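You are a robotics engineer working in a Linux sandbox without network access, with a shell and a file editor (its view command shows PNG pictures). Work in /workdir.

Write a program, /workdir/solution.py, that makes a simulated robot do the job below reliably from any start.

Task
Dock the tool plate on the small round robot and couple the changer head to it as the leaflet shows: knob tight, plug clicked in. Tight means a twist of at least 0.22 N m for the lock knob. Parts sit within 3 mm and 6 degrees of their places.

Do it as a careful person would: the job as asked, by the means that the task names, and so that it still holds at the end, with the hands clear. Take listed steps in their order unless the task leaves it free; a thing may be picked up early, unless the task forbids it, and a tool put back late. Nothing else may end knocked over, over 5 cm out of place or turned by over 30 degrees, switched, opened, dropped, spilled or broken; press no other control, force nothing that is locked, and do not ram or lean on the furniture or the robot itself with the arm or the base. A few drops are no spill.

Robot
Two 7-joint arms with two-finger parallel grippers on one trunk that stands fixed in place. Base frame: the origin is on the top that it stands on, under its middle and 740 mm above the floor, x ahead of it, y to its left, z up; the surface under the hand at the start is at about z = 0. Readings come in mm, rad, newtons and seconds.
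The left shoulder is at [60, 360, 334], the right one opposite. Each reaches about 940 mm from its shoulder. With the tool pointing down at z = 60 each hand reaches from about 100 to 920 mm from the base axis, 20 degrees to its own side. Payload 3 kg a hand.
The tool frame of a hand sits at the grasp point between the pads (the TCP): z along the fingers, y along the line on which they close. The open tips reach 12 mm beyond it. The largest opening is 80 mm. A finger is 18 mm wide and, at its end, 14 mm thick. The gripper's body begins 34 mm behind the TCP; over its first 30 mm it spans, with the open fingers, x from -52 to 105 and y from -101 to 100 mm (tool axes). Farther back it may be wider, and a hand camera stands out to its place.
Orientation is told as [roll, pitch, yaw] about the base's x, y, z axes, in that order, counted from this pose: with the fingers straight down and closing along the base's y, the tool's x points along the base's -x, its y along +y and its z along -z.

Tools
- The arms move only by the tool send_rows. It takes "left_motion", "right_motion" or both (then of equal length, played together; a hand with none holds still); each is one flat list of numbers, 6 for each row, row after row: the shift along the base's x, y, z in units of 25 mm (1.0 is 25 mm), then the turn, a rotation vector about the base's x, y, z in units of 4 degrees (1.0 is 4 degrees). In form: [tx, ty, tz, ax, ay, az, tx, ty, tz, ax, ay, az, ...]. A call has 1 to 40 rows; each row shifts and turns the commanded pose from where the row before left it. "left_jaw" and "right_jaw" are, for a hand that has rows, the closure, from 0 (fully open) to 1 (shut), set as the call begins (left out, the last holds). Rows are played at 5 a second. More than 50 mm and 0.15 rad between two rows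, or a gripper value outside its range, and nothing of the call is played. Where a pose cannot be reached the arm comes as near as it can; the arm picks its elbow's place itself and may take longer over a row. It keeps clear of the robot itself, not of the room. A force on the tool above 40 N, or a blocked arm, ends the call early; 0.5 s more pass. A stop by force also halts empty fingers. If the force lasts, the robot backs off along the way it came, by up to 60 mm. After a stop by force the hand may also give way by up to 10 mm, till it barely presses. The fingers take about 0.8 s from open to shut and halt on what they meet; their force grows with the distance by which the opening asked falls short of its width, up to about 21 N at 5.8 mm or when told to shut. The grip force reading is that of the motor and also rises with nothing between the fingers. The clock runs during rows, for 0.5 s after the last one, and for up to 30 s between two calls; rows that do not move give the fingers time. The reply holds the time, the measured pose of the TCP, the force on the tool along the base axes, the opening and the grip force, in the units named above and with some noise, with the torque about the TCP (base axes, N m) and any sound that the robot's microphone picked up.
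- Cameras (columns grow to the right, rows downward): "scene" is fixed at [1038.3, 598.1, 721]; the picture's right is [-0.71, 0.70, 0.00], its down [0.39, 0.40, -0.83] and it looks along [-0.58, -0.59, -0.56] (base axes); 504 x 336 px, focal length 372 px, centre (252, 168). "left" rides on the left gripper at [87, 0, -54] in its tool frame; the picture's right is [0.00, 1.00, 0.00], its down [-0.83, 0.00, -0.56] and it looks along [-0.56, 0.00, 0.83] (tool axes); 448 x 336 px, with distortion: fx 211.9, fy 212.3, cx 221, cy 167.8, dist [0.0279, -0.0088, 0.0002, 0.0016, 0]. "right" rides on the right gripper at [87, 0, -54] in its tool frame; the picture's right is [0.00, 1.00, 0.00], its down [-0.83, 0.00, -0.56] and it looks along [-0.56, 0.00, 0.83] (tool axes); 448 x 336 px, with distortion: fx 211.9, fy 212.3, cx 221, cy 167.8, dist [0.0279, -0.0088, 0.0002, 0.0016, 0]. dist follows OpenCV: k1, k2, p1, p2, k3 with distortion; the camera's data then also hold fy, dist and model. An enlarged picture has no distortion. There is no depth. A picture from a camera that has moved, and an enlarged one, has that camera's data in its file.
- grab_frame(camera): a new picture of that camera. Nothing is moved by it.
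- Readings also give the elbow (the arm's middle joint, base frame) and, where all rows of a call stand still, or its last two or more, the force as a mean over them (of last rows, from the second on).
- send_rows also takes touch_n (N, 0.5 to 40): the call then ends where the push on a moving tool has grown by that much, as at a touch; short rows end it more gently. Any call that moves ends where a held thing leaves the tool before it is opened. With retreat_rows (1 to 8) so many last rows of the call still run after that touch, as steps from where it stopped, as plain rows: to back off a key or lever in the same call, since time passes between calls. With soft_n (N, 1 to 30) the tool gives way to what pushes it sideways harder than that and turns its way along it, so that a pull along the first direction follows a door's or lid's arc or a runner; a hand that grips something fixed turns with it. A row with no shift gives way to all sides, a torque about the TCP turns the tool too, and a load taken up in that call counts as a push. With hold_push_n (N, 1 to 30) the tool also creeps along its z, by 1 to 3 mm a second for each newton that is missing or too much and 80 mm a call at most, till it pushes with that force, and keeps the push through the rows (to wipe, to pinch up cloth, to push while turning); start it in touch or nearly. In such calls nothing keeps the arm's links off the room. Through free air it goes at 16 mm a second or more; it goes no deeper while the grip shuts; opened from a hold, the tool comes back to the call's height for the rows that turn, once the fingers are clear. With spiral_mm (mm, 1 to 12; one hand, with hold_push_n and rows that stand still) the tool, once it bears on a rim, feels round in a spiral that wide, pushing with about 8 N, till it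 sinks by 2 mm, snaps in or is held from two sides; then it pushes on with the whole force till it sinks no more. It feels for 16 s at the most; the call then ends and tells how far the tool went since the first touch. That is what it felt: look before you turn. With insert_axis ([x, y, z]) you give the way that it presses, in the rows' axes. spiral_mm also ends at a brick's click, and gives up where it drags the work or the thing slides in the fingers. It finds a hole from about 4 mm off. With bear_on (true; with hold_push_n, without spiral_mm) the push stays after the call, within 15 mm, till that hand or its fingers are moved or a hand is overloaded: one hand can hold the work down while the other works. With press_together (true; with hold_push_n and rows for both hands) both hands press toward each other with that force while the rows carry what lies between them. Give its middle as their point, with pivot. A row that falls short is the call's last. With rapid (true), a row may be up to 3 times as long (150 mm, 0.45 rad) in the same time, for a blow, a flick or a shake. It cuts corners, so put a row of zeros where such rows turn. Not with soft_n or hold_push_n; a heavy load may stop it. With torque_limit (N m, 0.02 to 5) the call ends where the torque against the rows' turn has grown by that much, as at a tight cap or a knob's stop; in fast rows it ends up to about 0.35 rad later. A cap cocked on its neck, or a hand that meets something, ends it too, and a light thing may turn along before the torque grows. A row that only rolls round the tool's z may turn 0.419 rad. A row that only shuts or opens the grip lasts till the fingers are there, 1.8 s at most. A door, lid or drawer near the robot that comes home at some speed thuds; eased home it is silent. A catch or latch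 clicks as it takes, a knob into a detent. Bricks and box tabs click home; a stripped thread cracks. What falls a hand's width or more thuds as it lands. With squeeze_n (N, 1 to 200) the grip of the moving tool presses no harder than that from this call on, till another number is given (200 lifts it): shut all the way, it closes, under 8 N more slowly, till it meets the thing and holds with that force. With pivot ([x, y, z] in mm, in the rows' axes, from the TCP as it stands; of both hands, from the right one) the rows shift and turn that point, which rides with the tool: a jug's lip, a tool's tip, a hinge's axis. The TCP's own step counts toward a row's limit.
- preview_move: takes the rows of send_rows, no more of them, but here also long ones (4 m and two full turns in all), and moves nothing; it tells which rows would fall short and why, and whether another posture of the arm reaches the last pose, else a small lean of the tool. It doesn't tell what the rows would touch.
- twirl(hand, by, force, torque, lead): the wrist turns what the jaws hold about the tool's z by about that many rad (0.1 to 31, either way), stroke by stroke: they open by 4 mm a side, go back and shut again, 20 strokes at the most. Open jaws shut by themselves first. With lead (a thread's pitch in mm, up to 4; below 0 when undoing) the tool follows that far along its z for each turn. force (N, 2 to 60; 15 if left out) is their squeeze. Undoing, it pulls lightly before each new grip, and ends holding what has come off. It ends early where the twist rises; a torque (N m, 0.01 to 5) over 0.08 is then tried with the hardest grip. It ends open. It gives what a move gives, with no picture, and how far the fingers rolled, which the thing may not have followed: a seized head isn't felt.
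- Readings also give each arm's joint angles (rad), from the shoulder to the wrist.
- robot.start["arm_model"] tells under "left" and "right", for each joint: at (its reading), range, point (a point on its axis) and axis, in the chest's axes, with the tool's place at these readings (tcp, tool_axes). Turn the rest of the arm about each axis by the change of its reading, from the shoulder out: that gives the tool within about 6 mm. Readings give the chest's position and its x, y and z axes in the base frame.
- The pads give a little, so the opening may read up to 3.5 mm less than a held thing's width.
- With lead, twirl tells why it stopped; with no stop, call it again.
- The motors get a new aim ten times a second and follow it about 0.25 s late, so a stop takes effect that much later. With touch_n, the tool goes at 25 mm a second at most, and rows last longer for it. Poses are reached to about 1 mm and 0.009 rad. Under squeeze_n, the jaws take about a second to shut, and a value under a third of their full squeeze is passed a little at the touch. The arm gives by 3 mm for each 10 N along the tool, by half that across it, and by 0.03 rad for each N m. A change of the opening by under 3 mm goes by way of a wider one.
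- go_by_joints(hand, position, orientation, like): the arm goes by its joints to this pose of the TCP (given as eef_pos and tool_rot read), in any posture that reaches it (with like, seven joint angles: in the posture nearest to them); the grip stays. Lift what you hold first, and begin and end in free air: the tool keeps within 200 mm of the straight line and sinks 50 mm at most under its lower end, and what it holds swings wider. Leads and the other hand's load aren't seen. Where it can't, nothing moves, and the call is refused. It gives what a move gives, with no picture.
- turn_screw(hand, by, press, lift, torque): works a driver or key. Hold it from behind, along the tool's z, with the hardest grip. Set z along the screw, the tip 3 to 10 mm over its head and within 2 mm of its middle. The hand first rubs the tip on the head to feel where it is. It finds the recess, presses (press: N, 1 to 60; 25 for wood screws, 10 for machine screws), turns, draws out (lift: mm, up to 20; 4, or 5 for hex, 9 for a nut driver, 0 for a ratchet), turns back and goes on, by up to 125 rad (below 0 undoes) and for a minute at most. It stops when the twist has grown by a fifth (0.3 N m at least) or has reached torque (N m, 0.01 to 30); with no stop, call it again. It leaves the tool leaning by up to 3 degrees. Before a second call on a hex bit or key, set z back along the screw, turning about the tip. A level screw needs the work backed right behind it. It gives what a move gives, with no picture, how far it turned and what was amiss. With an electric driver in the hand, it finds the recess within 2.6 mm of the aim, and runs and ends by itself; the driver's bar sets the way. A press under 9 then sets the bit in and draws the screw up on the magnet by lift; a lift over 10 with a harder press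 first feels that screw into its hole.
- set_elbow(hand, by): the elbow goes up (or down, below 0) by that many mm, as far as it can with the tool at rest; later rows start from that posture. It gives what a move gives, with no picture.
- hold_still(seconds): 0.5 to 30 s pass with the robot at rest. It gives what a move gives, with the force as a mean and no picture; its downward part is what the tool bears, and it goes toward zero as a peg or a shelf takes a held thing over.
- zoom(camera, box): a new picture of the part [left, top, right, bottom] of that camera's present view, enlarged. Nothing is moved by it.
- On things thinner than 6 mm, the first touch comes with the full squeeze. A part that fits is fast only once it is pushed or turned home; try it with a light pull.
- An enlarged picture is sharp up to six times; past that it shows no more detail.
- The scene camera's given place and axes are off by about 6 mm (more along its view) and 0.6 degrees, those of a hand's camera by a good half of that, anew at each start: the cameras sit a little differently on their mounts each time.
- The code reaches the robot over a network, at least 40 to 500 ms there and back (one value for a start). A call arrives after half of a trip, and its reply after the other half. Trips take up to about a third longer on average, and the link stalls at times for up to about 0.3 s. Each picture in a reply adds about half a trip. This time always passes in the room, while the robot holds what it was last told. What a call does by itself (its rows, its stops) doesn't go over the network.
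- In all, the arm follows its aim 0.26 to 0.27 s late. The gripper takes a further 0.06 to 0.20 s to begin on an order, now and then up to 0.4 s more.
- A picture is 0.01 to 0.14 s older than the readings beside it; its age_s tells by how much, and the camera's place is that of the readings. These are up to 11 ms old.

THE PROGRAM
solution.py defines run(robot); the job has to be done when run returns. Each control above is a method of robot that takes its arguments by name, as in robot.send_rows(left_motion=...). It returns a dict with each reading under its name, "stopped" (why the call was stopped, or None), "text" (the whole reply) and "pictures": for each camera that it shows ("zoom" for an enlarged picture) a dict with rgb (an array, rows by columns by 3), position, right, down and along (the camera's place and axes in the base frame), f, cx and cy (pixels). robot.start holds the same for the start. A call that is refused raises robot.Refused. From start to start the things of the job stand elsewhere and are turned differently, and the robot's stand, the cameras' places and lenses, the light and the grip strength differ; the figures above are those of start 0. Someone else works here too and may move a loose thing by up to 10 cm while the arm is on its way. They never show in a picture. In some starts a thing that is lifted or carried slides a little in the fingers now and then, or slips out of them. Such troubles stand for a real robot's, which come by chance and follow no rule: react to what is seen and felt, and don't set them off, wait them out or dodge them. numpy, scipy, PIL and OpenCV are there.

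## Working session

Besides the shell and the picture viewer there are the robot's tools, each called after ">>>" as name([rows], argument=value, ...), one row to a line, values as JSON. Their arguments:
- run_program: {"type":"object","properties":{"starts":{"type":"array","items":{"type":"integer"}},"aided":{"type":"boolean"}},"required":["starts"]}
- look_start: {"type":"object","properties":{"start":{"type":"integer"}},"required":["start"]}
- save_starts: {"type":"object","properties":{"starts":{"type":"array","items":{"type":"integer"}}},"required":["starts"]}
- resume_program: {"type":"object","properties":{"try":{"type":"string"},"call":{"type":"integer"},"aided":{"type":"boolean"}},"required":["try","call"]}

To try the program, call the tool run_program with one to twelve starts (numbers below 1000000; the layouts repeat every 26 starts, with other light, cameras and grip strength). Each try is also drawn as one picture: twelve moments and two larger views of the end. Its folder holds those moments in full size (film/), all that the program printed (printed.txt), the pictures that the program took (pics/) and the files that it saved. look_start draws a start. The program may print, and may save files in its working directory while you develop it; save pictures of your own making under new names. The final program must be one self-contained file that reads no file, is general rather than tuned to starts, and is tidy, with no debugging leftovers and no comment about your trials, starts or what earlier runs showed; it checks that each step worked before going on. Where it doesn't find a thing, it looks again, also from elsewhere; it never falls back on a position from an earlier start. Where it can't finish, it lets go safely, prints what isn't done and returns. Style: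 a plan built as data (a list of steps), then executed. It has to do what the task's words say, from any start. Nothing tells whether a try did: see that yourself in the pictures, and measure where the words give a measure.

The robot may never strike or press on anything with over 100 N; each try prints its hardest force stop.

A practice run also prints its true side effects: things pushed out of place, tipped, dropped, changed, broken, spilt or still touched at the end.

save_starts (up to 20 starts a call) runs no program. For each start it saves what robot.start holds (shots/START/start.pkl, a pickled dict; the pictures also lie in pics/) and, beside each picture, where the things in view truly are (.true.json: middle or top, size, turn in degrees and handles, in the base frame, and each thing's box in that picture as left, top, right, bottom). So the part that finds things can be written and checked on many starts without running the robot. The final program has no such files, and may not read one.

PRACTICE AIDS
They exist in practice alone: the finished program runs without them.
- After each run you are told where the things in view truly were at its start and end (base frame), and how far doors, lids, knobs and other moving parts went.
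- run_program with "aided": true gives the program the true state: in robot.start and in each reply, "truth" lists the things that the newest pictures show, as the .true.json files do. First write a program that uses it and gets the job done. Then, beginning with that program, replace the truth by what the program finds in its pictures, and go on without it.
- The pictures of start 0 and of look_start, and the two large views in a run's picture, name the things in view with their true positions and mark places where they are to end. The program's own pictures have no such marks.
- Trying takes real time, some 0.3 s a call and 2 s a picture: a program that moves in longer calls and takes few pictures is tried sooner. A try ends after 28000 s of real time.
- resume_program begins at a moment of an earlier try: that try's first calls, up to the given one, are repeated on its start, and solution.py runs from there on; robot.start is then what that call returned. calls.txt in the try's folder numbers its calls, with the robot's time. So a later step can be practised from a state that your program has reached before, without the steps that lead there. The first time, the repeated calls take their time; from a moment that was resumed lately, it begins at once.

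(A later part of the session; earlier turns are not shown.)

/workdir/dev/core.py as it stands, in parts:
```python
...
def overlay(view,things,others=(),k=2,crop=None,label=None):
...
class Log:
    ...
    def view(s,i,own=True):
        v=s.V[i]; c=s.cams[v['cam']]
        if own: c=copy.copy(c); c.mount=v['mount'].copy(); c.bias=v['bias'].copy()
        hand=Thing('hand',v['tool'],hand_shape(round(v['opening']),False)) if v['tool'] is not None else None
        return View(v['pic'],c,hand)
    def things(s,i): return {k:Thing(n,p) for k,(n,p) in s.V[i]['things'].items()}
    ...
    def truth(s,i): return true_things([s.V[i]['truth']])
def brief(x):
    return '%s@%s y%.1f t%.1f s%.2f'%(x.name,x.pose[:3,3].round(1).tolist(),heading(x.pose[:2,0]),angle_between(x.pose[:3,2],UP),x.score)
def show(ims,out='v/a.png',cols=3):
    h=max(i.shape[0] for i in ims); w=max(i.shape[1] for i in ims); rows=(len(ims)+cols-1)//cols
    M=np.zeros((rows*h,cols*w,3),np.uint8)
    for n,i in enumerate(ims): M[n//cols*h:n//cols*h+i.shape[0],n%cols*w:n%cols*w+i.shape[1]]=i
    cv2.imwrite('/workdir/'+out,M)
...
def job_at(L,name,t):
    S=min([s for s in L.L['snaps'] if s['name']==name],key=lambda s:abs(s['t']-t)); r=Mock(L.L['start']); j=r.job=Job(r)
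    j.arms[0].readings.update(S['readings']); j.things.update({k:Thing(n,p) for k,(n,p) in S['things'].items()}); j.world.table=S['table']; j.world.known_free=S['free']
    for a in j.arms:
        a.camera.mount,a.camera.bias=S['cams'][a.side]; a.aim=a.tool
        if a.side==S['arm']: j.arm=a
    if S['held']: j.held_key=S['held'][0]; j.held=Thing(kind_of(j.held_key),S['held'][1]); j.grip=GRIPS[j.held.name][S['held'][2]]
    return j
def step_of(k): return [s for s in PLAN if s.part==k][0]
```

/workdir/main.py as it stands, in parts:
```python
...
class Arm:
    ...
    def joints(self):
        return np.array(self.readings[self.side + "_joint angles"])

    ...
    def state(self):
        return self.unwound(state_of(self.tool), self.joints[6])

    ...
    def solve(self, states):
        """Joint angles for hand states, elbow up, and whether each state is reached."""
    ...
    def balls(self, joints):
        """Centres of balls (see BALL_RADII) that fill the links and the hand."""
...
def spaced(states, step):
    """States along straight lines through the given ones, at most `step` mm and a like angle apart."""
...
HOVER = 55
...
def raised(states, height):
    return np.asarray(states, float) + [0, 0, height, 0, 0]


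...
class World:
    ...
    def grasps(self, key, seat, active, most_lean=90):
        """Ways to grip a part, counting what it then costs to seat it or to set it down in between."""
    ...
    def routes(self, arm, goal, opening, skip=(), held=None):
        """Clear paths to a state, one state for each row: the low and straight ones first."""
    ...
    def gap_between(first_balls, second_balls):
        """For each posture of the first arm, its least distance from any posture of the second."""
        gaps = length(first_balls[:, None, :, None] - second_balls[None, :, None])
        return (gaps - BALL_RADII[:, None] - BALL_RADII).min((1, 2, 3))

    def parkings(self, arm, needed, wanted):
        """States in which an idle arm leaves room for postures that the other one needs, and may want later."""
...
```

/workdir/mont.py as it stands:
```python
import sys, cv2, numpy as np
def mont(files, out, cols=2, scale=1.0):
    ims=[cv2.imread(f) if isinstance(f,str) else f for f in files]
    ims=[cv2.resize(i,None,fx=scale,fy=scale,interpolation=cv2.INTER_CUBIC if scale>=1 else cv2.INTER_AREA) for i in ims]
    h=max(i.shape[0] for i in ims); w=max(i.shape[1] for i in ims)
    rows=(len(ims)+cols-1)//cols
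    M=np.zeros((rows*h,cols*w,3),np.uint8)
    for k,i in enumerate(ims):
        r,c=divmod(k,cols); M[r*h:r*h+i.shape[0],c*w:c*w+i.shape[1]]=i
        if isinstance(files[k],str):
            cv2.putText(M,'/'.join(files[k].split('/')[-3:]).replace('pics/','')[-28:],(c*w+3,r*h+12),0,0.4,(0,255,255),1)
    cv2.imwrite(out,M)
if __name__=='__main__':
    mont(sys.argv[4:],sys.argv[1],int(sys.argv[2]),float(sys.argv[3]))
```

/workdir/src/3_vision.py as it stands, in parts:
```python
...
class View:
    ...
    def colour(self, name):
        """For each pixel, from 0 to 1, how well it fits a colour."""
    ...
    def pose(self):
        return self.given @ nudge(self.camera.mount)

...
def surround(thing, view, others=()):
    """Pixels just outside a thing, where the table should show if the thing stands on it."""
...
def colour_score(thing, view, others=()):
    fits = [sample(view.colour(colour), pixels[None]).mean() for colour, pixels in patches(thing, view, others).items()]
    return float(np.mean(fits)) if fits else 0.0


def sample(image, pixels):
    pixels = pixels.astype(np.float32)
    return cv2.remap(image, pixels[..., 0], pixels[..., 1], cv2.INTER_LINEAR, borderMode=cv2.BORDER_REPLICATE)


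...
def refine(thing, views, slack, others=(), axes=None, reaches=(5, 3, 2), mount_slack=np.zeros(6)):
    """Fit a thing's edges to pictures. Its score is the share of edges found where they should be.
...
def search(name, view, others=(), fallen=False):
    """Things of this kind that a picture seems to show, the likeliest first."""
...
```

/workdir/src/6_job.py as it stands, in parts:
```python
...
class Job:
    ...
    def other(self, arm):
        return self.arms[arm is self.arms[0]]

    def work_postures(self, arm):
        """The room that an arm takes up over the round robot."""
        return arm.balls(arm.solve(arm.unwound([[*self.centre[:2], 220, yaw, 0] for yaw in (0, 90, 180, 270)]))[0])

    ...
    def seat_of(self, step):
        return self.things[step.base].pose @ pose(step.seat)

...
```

```bash
cd /workdir && cat src/6_job.py
```

```text
# ----------------------------------------------------------------------------------------- job

@dataclass(frozen=True)
class Step:
    """Bring a part to its seat: where its foot ends up on its base, and how far it sinks to get there."""
    action: str
    part: str
    base: str
    seat: tuple
    depth: float


PLAN = [
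    Step("set_in", "blue post", "round robot", (-38, 0, 88), 12),
    Step("set_in", "orange post", "round robot", (38, 0, 88), 12),
    Step("set_in", "plate", "round robot", (0, 0, 124), 13),
    Step("set_in", "pin 1", "plate", (*PIN_HOLES[0], 4), 12),
    Step("set_in", "pin 2", "plate", (*PIN_HOLES[1], 4), 12),
    Step("set_in", "head", "plate", (0, 0, 16), 38),
    Step("screw_on", "knob", "head", (0, 0, 26), 12),
    Step("click_in", "plug", "head", (64, 0, 16), 10),
]
SEARCH_ORDER = ("holder", "plate", "head", "knob", "plug", "blue post", "orange post", "pin 1", "pin 2")
ATTEMPTS = 7
SURE = 0.5
THREAD_PITCH = 1.25
TIGHTENING_TWIST = 0.35


def kind_of(key):
    return key.rstrip(" 12")


class Job:
    """Carries out the plan, checking each step by touch and by eye."""

    def __init__(self, robot):
        readings = dict(robot.start)
        self.arms = [Arm(robot, side, readings) for side in ("left", "right")]
        self.scene = Camera(robot, "scene")
        self.world = World(self.arms)
        self.things = self.world.things
        self.held = self.held_key = self.grip = None
        self.last_seen = {}

    # Getting about.

    def travel(self, arm, goal, opening=None, onward=None, skip=()):
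        """Take a clear path to a state, from which another can be reached. False if there is none."""
        held = self.held if arm is self.arm else None
        skip = [*skip, self.held_key]
        for states in self.world.routes(arm, goal, opening or arm.opening, skip, held)[:2]:
            whole = states if onward is None else np.vstack([states, spaced([goal, onward], 30)[1:]])
            if self.make_room(arm, whole) and arm.can_play(whole):
                self.arm = arm
                self.follow(arm, states, opening)
                if length(arm.state[:3] - goal[:3]) > 10:
                    raise Trouble("the arm fell short of its goal")
                return True
        return False

    def follow(self, arm, states, opening=None):
        """Play a path, feeling the way where it reaches past the table's edge."""
        risky = self.world.overhang(arm.balls(arm.solve(states)[0])) > 2 * OVERHANG
        first = risky.argmax() if risky.any() else len(states)
        if first:
            self.checked(arm.play(states[:first], opening))
        if first < len(states):
            self.checked(arm.play(states[first:], opening, touch_n=10))
        self.world.note_free(arm.silhouette())

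    def travel_to_any(self, choices):
        if not any(self.travel(choice.arm, choice.state) for choice in choices[:8]):
            raise Trouble("no clear way for the arm")

    def other(self, arm):
        return self.arms[arm is self.arms[0]]

    def work_postures(self, arm):
        """The room that an arm takes up over the round robot."""
        return arm.balls(arm.solve(arm.unwound([[*self.centre[:2], 220, yaw, 0] for yaw in (0, 90, 180, 270)]))[0])

    def least_gap(self):
        """How near the arms may come: no nearer than they are, if that is too near already."""
        return min(ARM_GAP, self.world.gap_between(*(arm.balls(arm.joints) for arm in self.arms))[0] - 3)

    def make_room(self, arm, states):
        """See that the other arm is clear of these states and, on a change of arms, of the work."""
        idle, needed = self.other(arm), arm.balls(arm.solve(states)[0])
        standing = idle.balls(idle.joints)
        clear = self.world.gap_between(standing, needed)[0] > self.least_gap()
        if clear and (arm is self.arm or self.world.gap_between(standing, self.work_postures(arm))[0] > ARM_GAP):
            return True
        return self.park(idle, needed) or clear

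    def park(self, arm, needed=None):
        """Take an arm out of the other one's way. False if there is no way out."""
        other, held = self.other(arm), self.held if arm is self.arm else None
        standing, least = other.balls(other.joints), self.least_gap()
        for choice in self.world.parkings(arm, standing if needed is None else needed, self.work_postures(other))[:6]:
            for route in self.world.routes(arm, choice.state, arm.opening, [self.held_key], held):
                if self.world.gap_between(arm.balls(arm.solve(route)[0]), standing).min() > least and arm.can_play(route):
                    self.follow(arm, route)
                    return True
        return False

    @staticmethod
    def checked(reply):
        if reply["stopped"]:
            raise Trouble(reply["stopped"])

    def rise(self, height=HOVER):
        self.checked(self.arm.shift(height * UP, 20))

    # Looking.

    def prepare(self):
        """Find the round robot, survey the table round it, and tune both hand cameras on its rings."""
        overviews = [self.scene.take(), *(arm.look() for arm in self.arms)]
        self.things["round robot"] = find_drum(overviews[0])
        self.world.note_free(overviews[0].eye[None])
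        for view in overviews:
            self.note_table(view)
        self.arm = min(self.arms, key=lambda arm: abs(length(self.centre - arm.shoulder * (1, 1, 0)) - 500))
        views = [view for azimuth in self.compass(4) for view in self.survey(azimuth)]
        self.note_leaflet(overviews + views)
        for arm in sorted(self.arms, key=lambda arm: arm is not self.arm):
            self.calibrate(arm)
        self.note_leaflet([view for view in views if view.hand], self.things.get("leaflet"))
        self.spot(SEARCH_ORDER, views)

    @property
    def centre(self):
        return self.things["round robot"].pose[:3, 3] * (1, 1, 0)

    def compass(self, count):
        """Directions all round, in an order that the wrist can follow without unwinding."""
        azimuths = [self.arm.unwound([*self.centre, 360 * i / count, 0])[3] for i in range(count)]
        return sorted(azimuths, key=lambda yaw: yaw * np.sign(np.mean(azimuths) - self.arm.state[3] + 1e-6))

    def survey(self, azimuth, radius=270, distance=480):
        """Two pictures of the table, looking outward from the round robot."""
        target = self.centre + radius * direction(azimuth)
        choices = self.world.viewpoints(self.arms, self.arm, target, distance, yaws=azimuth + np.array([0, -20, 20]),
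                                        pitches=(0, 12, -12))
        if not any(self.travel(choice.arm, choice.state, 80) for choice in choices[:4]):
            return []
        views = [self.arm.look_at_pixel((column, 0), 1.75) for column in (0, self.arm.camera.size[0])]
        for view in views:
            self.note_table(view)
        return views

    def note_table(self, view):
        """Widen the known table by what a picture shows of it, less the doubt that grows with distance."""
        for border in table_region(view):
            points = view.at_height(border[::4, 0], 0)
            doubt = 5 + 0.012 * length(points - view.eye) ** 2 / view.eye[2]
            points += doubt[:, None] * unit(self.centre - points)
            self.world.table = hull_of(self.world.table, points[doubt < 60, :2])

    def note_leaflet(self, views, known=None):
        others = self.world.others("leaflet")
        leaflet = refine(known, views, [10, 10, 0, 0, 0, 3], others, reaches=(8, 4)) if known else find_leaflet(views, others)
        if leaflet:
            self.things["leaflet"] = leaflet

    def calibrate(self, arm):
        """Look at the rings from several sides to learn how the camera sits on the hand."""
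        known, top = self.things["round robot"], self.centre + 100 * UP
        for distance in (300, 380, 250):
            self.travel_to_any(self.world.viewpoints([arm], arm, top, distance, ["round robot"]))
            views = [arm.look(top, 150)]
            found = find_rings(self.centre, views[0])
            if found:
                break
        else:
            raise Trouble("the round robot's rings are not to be seen")
        top = moved(found.pose, 100 * UP)
        for azimuth, distance, pitch in zip(self.compass(4), (150, 210, 150, 210), (0, 20, 20, 0)):
            choices = self.world.viewpoints([arm], arm, top, distance, yaws=azimuth + np.array([0, -25, 25]),
                                            pitches=(pitch, pitch - 15))
            if any(self.travel(arm, choice.state) for choice in choices[:3]):
                views.append(arm.look(top, 65))
        found = tune_camera(found, views)
        if found.score < SURE:
            raise Trouble("the camera could not be tuned on the rings")
        if known.name == "drum":
            self.things["round robot"] = found
        else:
            arm.set_bias(known.pose[:3, 3] - found.pose[:3, 3])

    def spot(self, keys, views, fallen=False):
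        """Note those of the things that are not known yet and show in these pictures."""
        for key in keys:
            if key not in self.things:
                found = [thing for view in views for thing in search(kind_of(key), view, self.world.others(), fallen)]
                best = max(found, key=lambda thing: thing.score, default=None)
                if best and best.score > SURE:
                    self.things[key] = best

    def forget(self, key):
        if key in self.things:
            self.last_seen[key] = self.things.pop(key).middle

    def outlooks(self, key):
        """Pictures from more and more places: where the part was last seen, then all round."""
        if key in self.last_seen:
            for distance in (300, 430):
                choices = self.world.viewpoints(self.arms, self.arm, self.last_seen[key] * (1, 1, 0), distance)
                if any(self.travel(choice.arm, choice.state, 80) for choice in choices[:4]):
                    yield [self.arm.look_at_pixel((column, 0), 1.6) for column in (0, self.arm.camera.size[0])]
        for count, radius, distance in ((4, 230, 480), (7, 200, 340), (7, 430, 400)):
            for azimuth in self.compass(count):
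                if self.world.beyond(self.centre + radius * direction(azimuth), self.world.table) < 0:
                    yield self.survey(azimuth, radius, distance)

    def find(self, key):
        """Make sure that a part's place is known."""
        for views in () if key in self.things else self.outlooks(key):
            for fallen in (False, True):
                self.spot([key], views, fallen)
            if key in self.things:
                break
        if key not in self.things:
            raise Trouble(f"the {key} is not to be seen")

    def look_again(self, key):
        """Measure a loose part from close by. One that has gone is forgotten."""
        part, others = self.things[key], self.world.others(key)
        view = self.arm.look(part.middle, min(part.shape.radius, 70) + 22)
        found = judged(slide(part, view, 14, others), view, others)
        if found.score < SURE:
            self.forget(key)
            views = [self.arm.look()]
            for fallen in (False, True):
                self.spot([key], views, fallen)
            raise Trouble(f"the {key} is not where it was")
        self.things[key] = found
        return found

    def look_in_hand(self):
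        """Measure how the held part lies in the fingers. Returns the picture."""
        arm, tool = self.arm, self.arm.tool
        if abs(arm.opening - self.grip.width) > 4.5:
            raise Trouble(f"the {self.held_key} is not in the fingers")
        part = self.held.at(tool @ self.held.pose)
        view = arm.look(part.middle, min(part.shape.radius, 40) + 18)
        part = fit_in_hand(part, view, tool)
        if part.score < 0.25:
            raise Trouble(f"the {self.held_key} cannot be made out in the fingers")
        self.held = in_hand(part, tool)
        return view

    # Picking up and setting down.

    def seat_of(self, step):
        return self.things[step.base].pose @ pose(step.seat)

    def fetch(self, step):
        """Get the part into a grip from which it can be seated."""
        key = step.part
        for _ in range(4):
            self.find(key)
            choices = self.world.grasps(key, self.seat_of(step), self.arm, 3 if step.action == "screw_on" else 90)
            choice = next((each for each in choices[:8] if self.travel(
                each.arm, raised(each.state, HOVER), each.grip.opening, each.state)), None)
            if choice is None:
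                self.push_clear(step)
                continue
            self.pick(key, choice)
            if choice.direct:
                return
            self.set_down(step)
        raise Trouble(f"no good grip on the {key}")

    def pick(self, key, choice):
        arm, planned = self.arm, self.things[key]

        def grasp_on(part):
            change = part.pose @ inverse(planned.pose)
            state = state_of(change @ tool_poses(choice.state)[0])
            return np.r_[state[:3], choice.state[3] + wrapped(state[3] - choice.state[3]), choice.state[4]]

        state = grasp_on(self.look_again(key))
        if not np.isfinite(self.world.rate(arm, state[None], choice.grip.opening, [key], margin=1.5)[0]):
            raise Trouble(f"the {key} stands too close to something for this grip")
        arm.settle(raised(state, HOVER - 8), 1.2)
        self.checked(arm.glide(state, 5, touch_n=6))
        part = self.look_again(key)
        state = grasp_on(part)
        if length(state[:2] - arm.state[:2]) > 7:
            raise Trouble(f"the {key} has moved")
        arm.settle(state, 0.7)
        arm.set_opening(0)
        if abs(arm.opening - choice.grip.width) > 4:
            arm.set_opening(choice.grip.opening)
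            raise Trouble(f"the fingers did not close on the {key}")
        self.held, self.held_key, self.grip = in_hand(part, arm.tool), key, choice.grip
        self.held.pose[1, 3] -= moved(self.held.pose, choice.grip.tips * UP)[1]
        self.rise()

    def bring(self, seat, height):
        """Carry the held part to that height above a pose. Returns the chosen state at the pose itself."""
        for choice in self.world.placings(self.arm, self.held_key, self.held, self.grip, seat)[:5]:
            if self.travel(self.arm, raised(choice.state, height), onward=choice.state):
                return choice.state
        return None

    def state_for(self, seat, like):
        """The hand state that puts the held part at a pose."""
        held = self.held.pose
        if self.held.name in ROUND_PARTS:
            seat = pose(seat[:3, 3], like[3] - state_of(inverse(held))[3])
        state = state_of(seat @ inverse(held))
        state[3] = like[3] + wrapped(state[3] - like[3])
        state[:3] += seat[:3, 3] - (tool_poses(state)[0] @ held)[:3, 3]
        return state

    def foot_height(self):
        return (self.arm.tool @ self.held.pose)[2, 3]

    def let_go(self):
        self.things[self.held_key] = self.held.at(self.arm.tool @ self.held.pose)
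        self.arm.set_opening(min(self.grip.width + 12, 80))
        self.held = self.held_key = None
        self.rise()

    def set_down(self, step):
        """Stand the held part on a free spot of the table, where it can be gripped better."""
        key, most_lean = self.held_key, 3 if step.action == "screw_on" else 90
        for place in self.world.free_places(key)[:16]:
            if not self.world.placings(self.arm, key, self.held, self.grip, place):
                continue
            later = self.world.with_thing_at(key, place).grasps(key, self.seat_of(step), self.arm, most_lean)
            state = self.bring(place, 30) if later and later[0].direct else None
            if state is not None:
                self.look_in_hand()
                state = self.state_for(place, state)
                self.arm.glide(raised(state, 8), 10)
                self.arm.glide(raised(state, -5), 1.5, touch_n=3)
                self.let_go()
                self.things[key] = self.things[key].at(pose(self.things[key].pose[:3, 3] * (1, 1, 0) - place[:3, 3]) @ place)
                return
        raise Trouble(f"no place to set the {key} down")

    def push_clear(self, step):
        """Slide a part that has no room round it for the hand."""
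        key = step.part
        choices = [] if self.things[key].name in ROUND_PARTS else self.world.pushes(key, self.seat_of(step), self.arm)
        for choice in choices[:8]:
            if self.travel(choice.arm, raised(choice.state, HOVER), 0.1, choice.state):
                self.checked(self.arm.glide(choice.state, 5, touch_n=6))
                self.arm.shift(choice.shift, 4, touch_n=15)
                pushed = self.arm.state[:3] - choice.state[:3]
                self.things[key] = self.things[key].at(pose((pushed - choice.slack) * (1, 1, 0)) @ self.things[key].pose)
                self.arm.shift(-4 * unit(choice.shift), 4)
                self.rise()
                self.travel_to_any(self.world.viewpoints(self.arms, self.arm, self.things[key].middle, 260, [key]))
                self.look_again(key)
                return
        raise Trouble(f"the {key} is out of reach")

    # Seating.

    def line_up(self, step):
        """Bring the held part just above its seat. Returns the hand state that would seat it."""
        state = self.bring(self.seat_of(step), step.depth + 22)
        if state is None:
            self.set_down(step)
            raise Trouble(f"the {step.part} has to be gripped anew")
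        for height in (step.depth + 9, step.depth + 4):
            self.checked(self.arm.glide(raised(state, height), 8, touch_n=5))
            if height > step.depth + 5:
                view = self.look_in_hand()
                self.adjust(step.base, view, [self.held.at(self.arm.tool @ self.held.pose)])
                state = self.state_for(self.seat_of(step), state)
        self.arm.settle(raised(state, step.depth + 4))
        return state

    def adjust(self, key, view, hiding=()):
        """Correct a seated thing's place by a picture, if that shows it well."""
        others = [*self.world.others(key, self.held_key), *hiding]
        thing = self.things[key]
        if len(outline(thing, view, others)[0]) > 45:
            found = refine(thing, [view], [0.7, 0.7, 0, 0, 0, 0.4], others, reaches=(5, 3, 2))
            if found.score > SURE:
                self.things[key] = found

    def lower(self, step, state, force, wanted=0.0):
        """Lower the part till it bears, feeling for the hole if need be, to `wanted` above its seat."""
        level = self.seat_of(step)[2, 3] + wanted
        self.arm.shift((state[2] + wanted - 4 - self.arm.state[2]) * UP, 2, touch_n=force)
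        if self.foot_height() > level + 1.6:
            self.arm.play([self.arm.commanded] * 3, hold_push_n=max(force, 12), spiral_mm=3, insert_axis=[0, 0, -1])
        if self.foot_height() > level + 1.6:
            raise Trouble(f"the {step.part} stops {self.foot_height() - level:.0f} mm short")

    def set_in(self, step):
        state = self.line_up(step)
        self.lower(step, state, 8)
        self.arm.settle(np.r_[state[:2], self.arm.state[2] + 0.5, state[3:]], 0.6)
        self.let_go()

    def screw_on(self, step):
        state = self.line_up(step)
        self.lower(step, state, 4, step.depth)
        arm = self.arm
        self.things[step.part], self.held, self.held_key = self.held.at(self.seat_of(step)), None, None
        for _ in range(5):
            reply = arm.call("twirl", hand=arm.side, by=25, lead=THREAD_PITCH, torque=TIGHTENING_TWIST)
            arm.trust_readings(1.0)
            if reply["stopped"]:
                break
            arm.settle(np.r_[state[:2], max(arm.state[2], state[2]), arm.state[3], 0], 0.8)
        self.rise()
        if "rose to the torque" not in (reply["stopped"] or ""):
            raise Trouble("the knob did not come tight")

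    def click_in(self, step):
        state = self.line_up(step)
        self.lower(step, state, 6, 4)
        for force in (15, 22, 30):
            reply = self.arm.glide(raised(state, -force / 3), 1, touch_n=force)
            if "snap" in reply["text"] or "click" in reply["text"]:
                break
        self.arm.glide(np.r_[state[:2], self.arm.state[2], state[3:]], 2)
        self.let_go()

    def confirm(self, step):
        """See that a part sits in its seat, looking from elsewhere too before doubting it."""
        key, seat = step.part, self.seat_of(step)
        part, others = Thing(kind_of(key), seat), self.world.others(key)
        for yaw in (None, 90, -90):
            if yaw is not None:
                self.travel_to_any(self.world.viewpoints([self.arm], self.arm, part.middle, 190, [key],
                                                         self.arm.state[3] + yaw + np.array([0, -30, 30, 180])))
            view = self.arm.look(part.middle, min(part.shape.radius, 60) + 15)
            found = judged(part, view, others, [1.5, 1.5, 0, 0, 0, 0 if part.name in ROUND_PARTS else 1.5])
            if found.score > 0.3 and length(found.pose[:2, 3] - seat[:2, 3]) < 2.5:
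                self.things[key] = found
                return
        self.forget(key)
        raise Trouble(f"the {key} does not sit in its place")

    # The whole job.

    def recover(self):
        """After trouble: note a part that has left the fingers, and get the hand up and clear."""
        arm = self.arm
        if self.held and abs(arm.opening - self.grip.width) > 4.5:
            self.things[self.held_key] = self.held.at(arm.tool @ self.held.pose)
            self.forget(self.held_key)
            self.held = self.held_key = None
        if not np.isfinite(self.world.rate(arm, arm.state[None], arm.opening, [self.held_key], self.held, margin=20)[0]):
            arm.shift(HOVER * UP, 10, touch_n=15)

    def carry_out(self, step):
        for _ in range(ATTEMPTS):
            try:
                if not self.held:
                    self.fetch(step)
                getattr(self, step.action)(step)
                self.confirm(step)
                return True
            except Trouble as trouble:
                print(f"{step.part}: {trouble}")
                self.recover()
        return False


def run(robot):
    job = Job(robot)
    job.prepare()
    for step in PLAN:
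        if not job.carry_out(step):
            break
```

```bash
cd /workdir && cat dev/core.py dev/wrap.py dev/ed.py tr.sh build.sh; ls dev runs
```

```text
import glob,pickle,json,time,sys
sys.path.insert(0,'/workdir')
for f in sorted(glob.glob('/workdir/src/*.py')): exec(compile(open(f).read(),f,'exec'))
from mont import mont
def overlay(view,things,others=(),k=2,crop=None,label=None):
    im=cv2.resize(view.rgb[...,::-1].astype(np.uint8),None,fx=k,fy=k,interpolation=cv2.INTER_CUBIC)
    for t in things:
        _,px,_=outline(t,view,[o for o in list(others)+list(things) if o is not t])
        for u in px: cv2.circle(im,(int(((u[0]+.5)*k-.5)*16),int(((u[1]+.5)*k-.5)*16)),12,(0,255,0) if 'plug' not in t.name else (255,0,255),-1,cv2.LINE_AA,4)
    if crop is not None:
        c=(view.project(things[0].middle)*k).astype(int); im=cv2.getRectSubPix(im,(2*crop,2*crop),(float(c[0]),float(c[1])))
    if label: cv2.putText(im,label,(4,16),0,.5,(0,255,255),1)
    return im
def tp(l):
    T=np.eye(4); T[:3,:3]=l['R']; T[:3,3]=l['p']; return T
exec(open('/workdir/dev/truth.py').read())
class LR:
    def __init__(s,start): s.start=start
class Log:
    def __init__(s,run):
        s.dir='/workdir/runs/'+run; s.L=pickle.load(open(s.dir+'/log.pkl','rb')); s.r=LR(s.L['start'])
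        s.cams={c:Camera(s.r,c) for c in ('scene','left','right')}; s.V=s.L['views']
    def view(s,i,own=True):
        v=s.V[i]; c=s.cams[v['cam']]
        if own: c=copy.copy(c); c.mount=v['mount'].copy(); c.bias=v['bias'].copy()
        hand=Thing('hand',v['tool'],hand_shape(round(v['opening']),False)) if v['tool'] is not None else None
        return View(v['pic'],c,hand)
    def things(s,i): return {k:Thing(n,p) for k,(n,p) in s.V[i]['things'].items()}
    def held(s,i):
        v=s.V[i]; return Thing(kind_of(v['held'][0]),v['tool']@v['held'][1]) if v['held'] else None
    def truth(s,i): return true_things([s.V[i]['truth']])
def brief(x):
    return '%s@%s y%.1f t%.1f s%.2f'%(x.name,x.pose[:3,3].round(1).tolist(),heading(x.pose[:2,0]),angle_between(x.pose[:3,2],UP),x.score)
def show(ims,out='v/a.png',cols=3):
    h=max(i.shape[0] for i in ims); w=max(i.shape[1] for i in ims); rows=(len(ims)+cols-1)//cols
    M=np.zeros((rows*h,cols*w,3),np.uint8)
    for n,i in enumerate(ims): M[n//cols*h:n//cols*h+i.shape[0],n%cols*w:n%cols*w+i.shape[1]]=i
    cv2.imwrite('/workdir/'+out,M)
class Mock:
    """kinematic stand-in: rows are played exactly"""
    class Refused(Exception): pass
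    def __init__(s,start): s.start=start; s.job=None
    def preview_move(s,**k): return {'text':''}
    def send_rows(s,**k):
        h='left' if 'left_motion' in k else 'right'; arm=[a for a in s.job.arms if a.side==h][0]; T=arm.aim.copy()
        for r in np.reshape(k[h+'_motion'],(-1,6)): T[:3,3]+=25*r[:3]; T[:3,:3]=Rotation.from_rotvec(4*r[3:],degrees=True).as_matrix()@T[:3,:3]
        st=arm.unwound(state_of(T),arm.joints[6]+np.radians(np.reshape(k[h+'_motion'],(-1,6))[:,5].sum()*4)*arm.roll_sign); q=arm.solve(st[None])[0][0]
        print('   move',h,len(k[h+'_motion'])//6,st.round().tolist())
        out={h+'_eef_pos':T[:3,3]-arm.camera.bias,h+'_tool_rot':Rotation.from_matrix((T@TOOL_DOWN)[:3,:3]).as_euler('xyz'),h+'_joint angles':q,'stopped':None,'text':''}
        if h+'_jaw' in k: out[h+'_gripper_width']=80*(1-k[h+'_jaw'])
        return out
def job_at(L,name,t):
    S=min([s for s in L.L['snaps'] if s['name']==name],key=lambda s:abs(s['t']-t)); r=Mock(L.L['start']); j=r.job=Job(r)
    j.arms[0].readings.update(S['readings']); j.things.update({k:Thing(n,p) for k,(n,p) in S['things'].items()}); j.world.table=S['table']; j.world.known_free=S['free']
    for a in j.arms:
        a.camera.mount,a.camera.bias=S['cams'][a.side]; a.aim=a.tool
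        if a.side==S['arm']: j.arm=a
    if S['held']: j.held_key=S['held'][0]; j.held=Thing(kind_of(j.held_key),S['held'][1]); j.grip=GRIPS[j.held.name][S['held'][2]]
    return j
def step_of(k): return [s for s in PLAN if s.part==k][0]

# ======================= DEV WRAPPER
import pickle, time, traceback
LOG=dict(views=[],snaps=[],moves=[]); T0=time.time(); LOGF=open('dev.txt','w'); CUR={}
def dprint(*a):
    t=CUR['job'].arms[0].readings['time_s'] if 'job' in CUR else 0
    print('%6.1f'%t,*a,file=LOGF,flush=True)
class Spy:
    def __init__(s,r): s._r=r; s.start=r.start; s.Refused=r.Refused; s.truth=r.start.get('truth')
    def __getattr__(s,n):
        f=getattr(s._r,n)
        def g(**k):
            r=f(**k)
            if n=='zoom':
                j=CUR['job']; h=k['camera']; a=[a for a in j.arms if a.side==h]
                LOG['views'].append(dict(cam=h,pic=r['pictures']['zoom'],truth=r.get('truth'),tag='/'.join(STACK[-3:]),tool=a[0].tool if a else None,opening=a[0].opening if a else None,mount=a[0].camera.mount.copy() if a else np.zeros(6),bias=a[0].camera.bias.copy() if a else np.zeros(3),things={k:(t.name,t.pose.copy()) for k,t in j.things.items()},held=(j.held_key,j.held.pose.copy()) if j.held else None))
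                dprint('      pic',len(LOG['views'])-1,h)
            elif n=='preview_move':
                if 'fall short' in r['text']: dprint('      preview:',r['text'][:230].replace('\n',' '))
            else:
                h='left' if ('left_motion' in k or k.get('hand')=='left') else 'right'
                LOG['moves'].append((n,h,k,{a:b for a,b in r.items() if a not in ('pictures','truth')}))
                extra=[l for l in r['text'].split('\n') if not l.startswith(('left_','right_','chest','time_s','stopped','left joints','right joints'))]
                dprint('     ',n[:5],h[0],len(k.get(h+'_motion',[]))//6,{a:(round(b,2) if isinstance(b,float) else b) for a,b in k.items() if 'motion' not in a},r[h+'_eef_pos'],np.degrees(r[h+'_tool_rot']).round(1).tolist(),'F',r[h+'_force'],'w',r[h+'_gripper_width'],'q',np.round(r[h+'_joint angles'],1).tolist() if n!='send_rows' or len(k.get(h+'_motion',[]))>60 else '','TOUCH' if 'changed by as much' in (r['stopped'] or '') else (r['stopped'] or '').replace('stopped in ','')[:130],str(extra)[:300] if extra else '')
            return r
        return g
STACK=[]
def brief(x):
    if isinstance(x,Thing): return '%s@%s y%.1f t%.1f s%.2f'%(x.name,x.pose[:3,3].round(1).tolist(),heading(x.pose[:2,0]),angle_between(x.pose[:3,2],UP),x.score)
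    if isinstance(x,Step): return x.part
    if isinstance(x,Arm): return x.side
    if isinstance(x,Choice): return '%s c%.0f %s w%s d%s'%(x.arm.side,x.cost,x.state.round().tolist(),x.grip and x.grip.width,x.direct)
    if isinstance(x,(str,int,float)): return x
    return ''
def traced(name):
    f=getattr(Job,name)
    def g(self,*a,**k):
        CUR['job']=self; STACK.append(name); dprint(' '*len(STACK)+name,*[brief(x) for x in a]); c0=time.process_time()
        rd=self.arms[0].readings
        LOG['snaps'].append(dict(name=name,t=rd['time_s'],args=[brief(x) for x in a],readings={k:v for k,v in rd.items() if k not in ('pictures','truth','arm_model','text')},things={k:(t.name,t.pose.copy()) for k,t in self.things.items()},held=(self.held_key,self.held.pose.copy(),GRIPS[self.held.name].index(self.grip)) if self.held else None,table=self.world.table,free=self.world.known_free,arm=self.arm.side,cams={x.side:(x.camera.mount.copy(),x.camera.bias.copy()) for x in self.arms}))
        try:
            r=f(self,*a,**k); note=''
            if name=='look_in_hand': note='%s lean %.1f'%(brief(self.held),lean(self.held))
            if name=='calibrate': note='%s mount %s bias %s'%(brief(self.things['round robot']),a[0].camera.mount.round(2),a[0].camera.bias.round(2))
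            if name=='look_again': note=brief(r)
            if name=='adjust': note=brief(self.things[a[0]])
            if name=='confirm': note='%s seat %s'%(brief(self.things[a[0].part]),self.seat_of(a[0])[:3,3].round(1))
            if name=='lower': note='foot %.1f seat %.1f'%(self.foot_height(),self.seat_of(a[0])[2,3])
            if name=='spot': note='; '.join(brief(self.things[k]) if k in self.things else k+' MISSING' for k in a[0])
            if name=='note_leaflet': note=brief(self.things.get('leaflet'))
            if note or time.process_time()-c0>3: dprint(' '*len(STACK)+'=>',name,note,'cpu %.1f'%(time.process_time()-c0))
            return r
        except Trouble as t:
            dprint(' '*len(STACK)+'TROUBLE',name,t); raise
        finally: STACK.pop()
    setattr(Job,name,g)
for n in 'prepare survey note_leaflet calibrate spot find look_again look_in_hand fetch pick set_down push_clear line_up adjust lower set_in screw_on click_in confirm recover let_go carry_out'.split(): 
    if hasattr(Job,n): traced(n)
_run=run
def run(robot):
    try: _run(Spy(robot))
    except Exception: dprint(traceback.format_exc()); print(traceback.format_exc()[-200:])
    finally:
        LOG['start']=robot.start; pickle.dump(LOG,open('log.pkl','wb')); print('real %.0f s cpu %.0f s from %s'%(time.time()-T0,time.process_time(),time.strftime('%H:%M:%S',time.gmtime(T0))))
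def sub(f,a,b,n=1):
    f='/workdir/src/'+{'1':'1_geometry','2':'2_shapes','3':'3_vision','4':'4_arm','5':'5_plan','6':'6_job'}[f]+'.py' if len(f)==1 else f
    s=open(f).read(); assert s.count(a)>=1,(f,a); assert n==0 or s.count(a)==1,('many',f,a); open(f,'w').write(s.replace(a,b))
#!/bin/bash
# usage: tr.sh run_start [from] [to]
awk -v a=${2:-0} -v b=${3:-99999} '/Traceback/{exit} $1+0>=a && $1+0<=b' runs/$1/dev.txt | sed -E "s/send_ //; s/ \{\}//; s/(left|right)_jaw/jaw/; s/'//g; s/ +/ /g; s/ q *$//" | cut -c1-${W:-200}
#!/bin/bash
cd /workdir; cat src/*.py > main.py
if [ "$1" = final ]; then cp main.py solution.py; else cat main.py dev/wrap.py $1 > solution.py; fi
python3 -c "exec(open('main.py').read())" && wc -l main.py
dev:
c1.py
core.py
e1.py
e2.py
e3.py
e4.py
e5.py
e6.py
ed.py
fit0.py
h1.py
k1.py
k2.py
k3.py
k4.py
lib0.py
lib1.py
m1.py
m2.py
m3.py
m4.py
m5.py
p1.py
par3.pkl
plot.py
s1.py
s2.py
s3.py
slides.py
top.py
truth.py
wrap.py

runs:
002_start0
003_start3
004_start3
005_start3
006_start3
007_start7
008_start12
009_start0
009_start4
010_start0
010_start2
010_start4
011_start0
011_start2
011_start4
012_start1
012_start10
012_start11
012_start12
012_start2
012_start3
012_start4
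012_start5
012_start6
012_start7
012_start8
012_start9
```

View /workdir/start0/pics/000_scene.png

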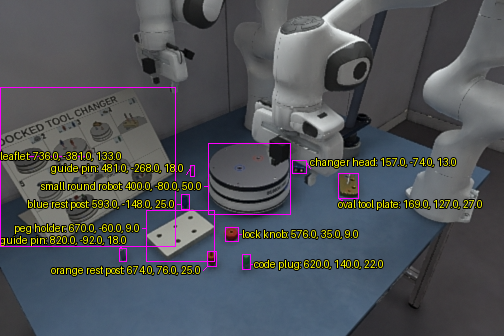

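```bash
cd /workdir && for s in 4 9 6; do echo == $s; cat runs/012_start$s/printed.txt | head -20; grep -n "fetch knob" runs/012_start$s/dev.txt | head -3; done; cat > dev/a1.py <<'E'
exec(open('/workdir/dev/core.py').read())
for run in ('012_start4','012_start9'):
    L=Log(run)
    t=[s['t'] for s in L.L['snaps'] if s['name']=='fetch' and s['args'][0]=='knob'][0]
    j=job_at(L,'fetch',t)
    print(run,t,{k:v.pose[:3,3].round().tolist() for k,v in j.things.items()})
    print([ (a.side,a.state.round().tolist(),a.joints.round(2).tolist()) for a in j.arms], j.arm.side, j.arms[0].limits.round(2).tolist())
    st=step_of('knob')
    ch=j.world.grasps('knob',j.seat_of(st),j.arm,3)
    for c in ch[:8]:
        print(c.arm.side,round(c.cost),c.state.round(),c.direct)
        rs=j.world.routes(c.arm,raised(c.state,HOVER),c.grip.opening,[None])
        print('  routes',len(rs))
        for r in rs[:2]:
            whole=np.vstack([r,spaced([raised(c.state,HOVER),c.state],30)[1:]])
            needed=c.arm.balls(c.arm.solve(whole)[0]); idle=j.other(c.arm)
            print('   gap now',j.world.gap_between(idle.balls(idle.joints),needed).round(),'parkings',len(j.world.parkings(idle,needed,j.work_postures(c.arm))))
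E
python3 dev/a1.py
```

```text
== 4
knob: the knob is out of reach
knob: the knob is out of reach
knob: the knob is out of reach
knob: the knob is out of reach
knob: the knob is out of reach
knob: the knob is out of reach
knob: the knob is out of reach
real 693 s cpu 89 s from 17:34:40
307: 351.0   fetch knob
322: 359.6   fetch knob
328: 359.6   fetch knob
== 9
knob: the knob is out of reach
knob: the knob is out of reach
knob: the knob is out of reach
knob: the knob is out of reach
knob: the knob is out of reach
knob: the knob is out of reach
knob: the knob is out of reach
real 931 s cpu 184 s from 17:35:00
302: 350.2   fetch knob
313: 356.5   fetch knob
323: 356.5   fetch knob
== 6
pin 2: stopped in row 14 (right hand): the arm was blocked (forearm on something outside); the commanded pose is now the measured one
head: no place to set the head down
knob: stopped in row 11 (right hand): the arm was blocked (forearm on something outside); the commanded pose is now the measured one
knob: the knob is out of reach
knob: the knob is out of reach
knob: the knob is out of reach
knob: the knob is out of reach
knob: the knob is out of reach
knob: the knob is out of reach
real 739 s cpu 111 s from 17:35:04
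308: 334.8   fetch knob
316: 339.3   fetch knob
338: 344.0   fetch knob
012_start4 351.0 {'round robot': [380.0, -200.0, 0.0], 'leaflet': [670.0, -43.0, 0.0], 'holder': [361.0, 70.0, 0.0], 'plate': [380.0, -200.0, 124.0], 'head': [381.0, -199.0, 140.0], 'plug': [441.0, 60.0, -0.0], 'blue post': [380.0, -163.0, 88.0], 'orange post': [380.0, -238.0, 88.0], 'pin 1': [394.0, -180.0, 128.0], 'pin 2': [395.0, -219.0, 128.0]}
[('left', [191.0, 2.0, 330.0, -70.0, 0.0], [1.19, -0.52, 0.02, 2.59, 0.01, 1.07, -0.02]), ('right', [381.0, -200.0, 212.0, 89.0, 0.0], [0.47, -0.38, 0.0, 2.82, -0.01, 0.71, -1.09])] right [[-2.86, 2.86], [-1.73, 1.73], [-2.86, 2.86], [0.1, 3.04], [-2.86, 2.86], [-0.58, 3.12], [-3.65, 2.08]]Traceback (most recent call last):
  File "/workdir/dev/a1.py", line 9, in <module>
    ch=j.world.grasps('knob',j.seat_of(st),j.arm,3)
  File "/workdir/src/5_plan.py", line 156, in grasps
    part, choices, endings = self.things[key], [], {}
                             ~~~~~~~~~~~^^^^^
KeyError: 'knob'
```

```bash
cd /workdir && W=230 ./tr.sh 012_start4 350 360; W=230 ./tr.sh 012_start9 350 357 | head -30; W=250 ./tr.sh 012_start6 334 345 | head -40
```

```text
 351.0 confirm head
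 351.0 pic 45 right
 351.0 => confirm head@[380.7, -199.3, 140.0] y-90.3 t0.0 s0.79 seat [ 380.3 -199.5 140. ] cpu 0.2
 351.0 => carry_out cpu 5.3
 351.0 carry_out knob
 351.0 fetch knob
 351.0 find knob
 351.0 survey 180.0 230 480
 351.0 l 7 [389.6, 171.1, 330.4] [-0.1, 0.4, -120.4] F [-0.5, -0.4, -0.8] w 24.4
 355.4 r 15 {jaw: 0.0} [299.6, -145.5, 370.8] [-0.1, -11.8, -159.9] F [-0.4, -0.1, 0.7] w 80.0 q [1.0, -0.6, -0.3, 2.5, -0.1, 1.4, -2.7] 
 359.6 pic 46 right
 359.6 pic 47 right
 359.6 spot False
 359.6 => spot knob MISSING cpu 0.4
 359.6 spot True
 359.6 => spot knob@[162.5, -186.6, 17.2] y-150.1 t90.0 s0.55 cpu 1.1
 359.6 push_clear knob
 359.6 TROUBLE push_clear the knob is out of reach
 359.6 TROUBLE fetch the knob is out of reach
 359.6 recover
 359.6 fetch knob
 359.6 find knob
 359.6 push_clear knob
 359.6 TROUBLE push_clear the knob is out of reach
 359.6 TROUBLE fetch the knob is out of reach
 359.6 recover
 359.6 fetch knob
 359.6 find knob
 359.6 push_clear knob
 359.6 TROUBLE push_clear the knob is out of reach
 359.6 TROUBLE fetch the knob is out of reach
 359.6 recover
 359.6 fetch knob
 359.6 find knob
 359.6 push_clear knob
 359.6 TROUBLE push_clear the knob is out of reach
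 359.6 TROUBLE fetch the knob is out of reach
 359.6 recover
 359.6 fetch knob
 359.6 find knob
 359.6 push_clear knob
 359.6 TROUBLE push_clear the knob is out of reach
 359.6 TROUBLE fetch the knob is out of reach
 359.6 recover
 359.6 fetch knob
 359.6 find knob
 359.6 push_clear knob
 359.6 TROUBLE push_clear the knob is out of reach
 359.6 TROUBLE fetch the knob is out of reach
 359.6 recover
 359.6 fetch knob
 359.6 find knob
 359.6 push_clear knob
 359.6 TROUBLE push_clear the knob is out of reach
 359.6 TROUBLE fetch the knob is out of reach
 359.6 recover
 359.6 => carry_out cpu 3.5
 350.2 confirm head
 350.2 pic 44 right
 350.2 => confirm head@[380.3, -100.3, 140.0] y-89.5 t0.0 s0.82 seat [ 379.9 -100.2 140. ] cpu 0.2
 350.2 => carry_out cpu 3.3
 350.2 carry_out knob
 350.2 fetch knob
 350.2 find knob
 350.2 r 9 [441.0, -360.8, 468.4] [-0.2, 0.0, 90.0] F [0.8, 0.4, 0.6] w 65.9
 356.5 preview: left hand would fall short: row 18, 19, 20, 21, 22, 23, 24, 25, 26 (row 18: the arm would meet the other arm; short by 14.0 mm and 0.0 rad; another posture of the arm reaches the last pose)
 356.5 preview: left hand would fall short: row 18, 19, 20, 21, 22, 23, 24, 25, 26 (row 18: the arm would meet the other arm; short by 17.0 mm and 0.0 rad; another posture of the arm reaches the last pose)
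 356.5 preview: left hand would fall short: row 18, 19, 20, 21, 22, 23, 24, 25, 26 (row 18: the arm would meet the other arm; short by 15.0 mm and 0.017 rad; another posture of the arm reaches the last pose)
 356.5 preview: left hand would fall short: row 18, 19, 20, 21, 22, 23, 24, 25, 26 (row 18: the arm would meet the other arm; short by 16.0 mm and 0.017 rad; another posture of the arm reaches the last pose)
 356.5 push_clear knob
 356.5 TROUBLE push_clear the knob is out of reach
 356.5 TROUBLE fetch the knob is out of reach
 356.5 recover
 356.5 fetch knob
 356.5 find knob
 356.5 preview: left hand would fall short: row 18, 19, 20, 21, 22, 23, 24, 25, 26 (row 18: the arm would meet the other arm; short by 14.0 mm and 0.0 rad; another posture of the arm reaches the last pose)
 356.5 preview: left hand would fall short: row 18, 19, 20, 21, 22, 23, 24, 25, 26 (row 18: the arm would meet the other arm; short by 17.0 mm and 0.0 rad; another posture of the arm reaches the last pose)
 356.5 preview: left hand would fall short: row 18, 19, 20, 21, 22, 23, 24, 25, 26 (row 18: the arm would meet the other arm; short by 15.0 mm and 0.017 rad; another posture of the arm reaches the last pose)
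 356.5 preview: left hand would fall short: row 18, 19, 20, 21, 22, 23, 24, 25, 26 (row 18: the arm would meet the other arm; short by 16.0 mm and 0.017 rad; another posture of the arm reaches the last pose)
 356.5 push_clear knob
 356.5 TROUBLE push_clear the knob is out of reach
 356.5 TROUBLE fetch the knob is out of reach
 356.5 recover
 356.5 fetch knob
 356.5 find knob
 356.5 preview: left hand would fall short: row 18, 19, 20, 21, 22, 23, 24, 25, 26 (row 18: the arm would meet the other arm; short by 14.0 mm and 0.0 rad; another posture of the arm reaches the last pose)
 356.5 preview: left hand would fall short: row 18, 19, 20, 21, 22, 23, 24, 25, 26 (row 18: the arm would meet the other arm; short by 17.0 mm and 0.0 rad; another posture of the arm reaches the last pose)
 334.8 confirm head
 334.8 pic 44 right
 334.8 => confirm head@[399.0, -80.0, 140.0] y-179.9 t0.0 s0.79 seat [399.3 -80.2 140. ] cpu 0.3
 334.8 => carry_out cpu 24.7
 334.8 carry_out knob
 334.8 fetch knob
 334.8 find knob
 334.8 survey -90.0 230 480
 334.8 r 11 {jaw: 0.0} [399.1, -273.9, 368.9] [0.2, 7.2, -57.9] F [1.1, 0.4, -0.1] w 79.8 q [0.5, -0.7, -0.3, 2.6, -0.0, 1.2, 1.3] row 11 (right hand): the arm was blocked (forearm on something outside); the commanded pose is now the measured one [th
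 339.3 TROUBLE survey stopped in row 11 (right hand): the arm was blocked (forearm on something outside); the commanded pose is now the measured one
 339.3 TROUBLE find stopped in row 11 (right hand): the arm was blocked (forearm on something outside); the commanded pose is now the measured one
 339.3 TROUBLE fetch stopped in row 11 (right hand): the arm was blocked (forearm on something outside); the commanded pose is now the measured one
 339.3 recover
 339.3 fetch knob
 339.3 find knob
 339.3 survey -90.0 230 480
 339.3 r 2 {jaw: 0.0} [401.0, -314.3, 404.9] [0.0, 12.1, -70.0] F [0.2, -0.1, 0.2] w 79.8 q [hardest press of base, trunk or arm so far: 38 N, stops so far: 2]
 340.8 pic 45 right
 340.8 pic 46 right
 340.8 spot False
 340.8 => spot knob MISSING cpu 0.0
 340.8 spot True
 340.8 => spot knob MISSING cpu 0.0
 340.8 survey 0.0 230 480
 340.8 r 7 {jaw: 0.0} [555.1, -50.9, 395.7] [-0.1, 0.2, -19.9] F [-0.2, 0.2, 0.2] w 79.8 q [hardest press of base, trunk or arm so far: 38 N, stops so far: 2]
 344.0 pic 47 right
 344.0 pic 48 right
 344.0 spot False
 344.0 => spot knob MISSING cpu 0.2
 344.0 spot True
 344.0 => spot knob@[762.2, 26.4, 17.2] y22.0 t90.0 s0.66 cpu 0.6
 344.0 push_clear knob
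 344.0 TROUBLE push_clear the knob is out of reach
 344.0 TROUBLE fetch the knob is out of reach
 344.0 recover
 344.0 fetch knob
 344.0 find knob
 344.0 push_clear knob
 344.0 TROUBLE push_clear the knob is out of reach
 344.0 TROUBLE fetch the knob is out of reach
```

```bash
cd /workdir && cat dev/truth.py; cat > dev/a2.py <<'E'
exec(open('/workdir/dev/core.py').read())
ims=[]
for run,ids in (('012_start4',(46,47)),('012_start6',(47,48))):
    L=Log(run)
    for i in ids:
        v=L.view(i); T=L.truth(i); others=list(L.things(i).values())
        print(run,i,[brief(t) for t in (T.values() if isinstance(T,dict) else T) if 'knob' in t.name])
        for fallen in (False,True):
            print('  ',fallen,[brief(x) for x in search('knob',v,others,fallen)])
        ims.append(overlay(v,[],k=1))
show(ims,cols=2)
E
python3 dev/a2.py
```

```text
NAMES={'blue rest post':'blue post','orange rest post':'orange post','oval tool plate':'plate','guide pin':'pin','changer head':'head','lock knob':'knob','code plug':'plug','leaflet':'leaflet','small round robot':'round robot','peg holder':'holder'}
def true_thing(t):
    n=NAMES[t['name']]; c=np.array(t['centre'],float); T=pose((c[0],c[1],t['foot_top_z'][0]),t['yaw'])
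    if n=='head': T=T@pose((2,0,0))
    return Thing(n,T)
def true_things(lists):
    seen={}
    for L in lists:
        for t in L: seen[(t['name'],tuple(np.round(np.array(t['centre'][:2])/4).astype(int)) if 'pin' in t['name'] else 0)]=t
    out={};k=0
    for t in seen.values():
        th=true_thing(t)
        if th.name=='pin': k+=1; out['pin %d'%k]=th
        else: out[th.name]=th
    return out
def shot_things(i): return true_things([json.load(open('/workdir/shots/%d/pics/000_%s.true.json'%(i,c)))['things'] for c in ('scene','left','right')])
class FR:
    def __init__(s,i): s.start=pickle.load(open('/workdir/shots/%d/start.pkl'%i,'rb'))
SEATS=[('blue post',(-38,0,88)),('orange post',(38,0,88)),('plate',(0,0,124)),('pin 1',(-20,15,128)),('pin 2',(20,15,128)),('head',(0,0,140)),('knob',(0,0,166)),('plug',(64,0,156))]
def shot_view(i,c):
    s=pickle.load(open('/workdir/shots/%d/start.pkl'%i,'rb')); p=dict(s['pictures'][c]); hand=None
    if c!='scene':
        K=np.array([[p['f'],0,p['cx']-.5],[0,p['fy'],p['cy']-.5],[0,0,1]]); p['rgb']=cv2.undistort(p['rgb'],K,p['dist'])
        hand=Thing('hand',pose(s[c+'_eef_pos'])@TOOL_DOWN,hand_shape(80,False))
    return View(p,Camera(FR(i),c),hand)
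012_start4 46 ['knob@[150.0, -192.0, 0.0] y64.0 t0.0 s0.00']
   False ['knob@[149.8, -191.6, 0.0] y0.0 t0.0 s0.48']
   True ['knob@[162.5, -186.6, 17.2] y-150.1 t90.0 s0.55', 'knob@[163.2, -189.3, 17.2] y-173.6 t90.0 s0.54']
012_start4 47 ['knob@[150.0, -192.0, 0.0] y64.0 t0.0 s0.00']
   False ['knob@[149.9, -191.6, 0.0] y0.0 t0.0 s0.47']
   True ['knob@[162.7, -186.5, 17.2] y-149.9 t90.0 s0.54', 'knob@[163.3, -189.5, 17.2] y-174.4 t90.0 s0.52']
012_start6 47 ['knob@[777.0, 31.0, 0.0] y134.0 t0.0 s0.00']
   False []
   True []
012_start6 48 ['knob@[777.0, 31.0, 0.0] y134.0 t0.0 s0.00']
   False ['knob@[776.2, 30.7, 0.0] y0.0 t0.0 s0.48']
   True ['knob@[762.2, 26.4, 17.2] y22.0 t90.0 s0.66', 'knob@[761.6, 27.4, 17.2] y11.0 t90.0 s0.66']
```

```bash
cd /workdir && cat > dev/a2.py <<'E'
exec(open('/workdir/dev/core.py').read())
ims=[]
for run,ids in (('012_start4',(46,)),('012_start6',(48,))):
    L=Log(run)
    for i in ids:
        v=L.view(i); T=L.truth(i); others=list(L.things(i).values())
        ims.append(overlay(v,[],k=1))
        for fallen in (False,True):
            x=search('knob',v,others,fallen)[0]
            r=refine(x,[v],[1,1,0,0,0,0],others,reaches=(2,))
            print(brief(x),'edge',round(r.score,2),'colour',round(colour_score(x,v,others),2),'table',sample(v.colour('table'),surround(x,v,others)[None]).mean())
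            ims.append(overlay(v,[x],k=6,crop=168))
show(ims,cols=3)
E
python3 dev/a2.py
```

```text
knob@[149.8, -191.6, 0.0] y0.0 t0.0 s0.48 edge 0.83 colour 0.48 table 1.0
knob@[162.5, -186.6, 17.2] y-150.1 t90.0 s0.55 edge 0.64 colour 0.82 table 1.0
knob@[776.2, 30.7, 0.0] y0.0 t0.0 s0.48 edge 0.86 colour 0.45 table 1.0
knob@[762.2, 26.4, 17.2] y22.0 t90.0 s0.66 edge 0.74 colour 0.85 table 1.0
```

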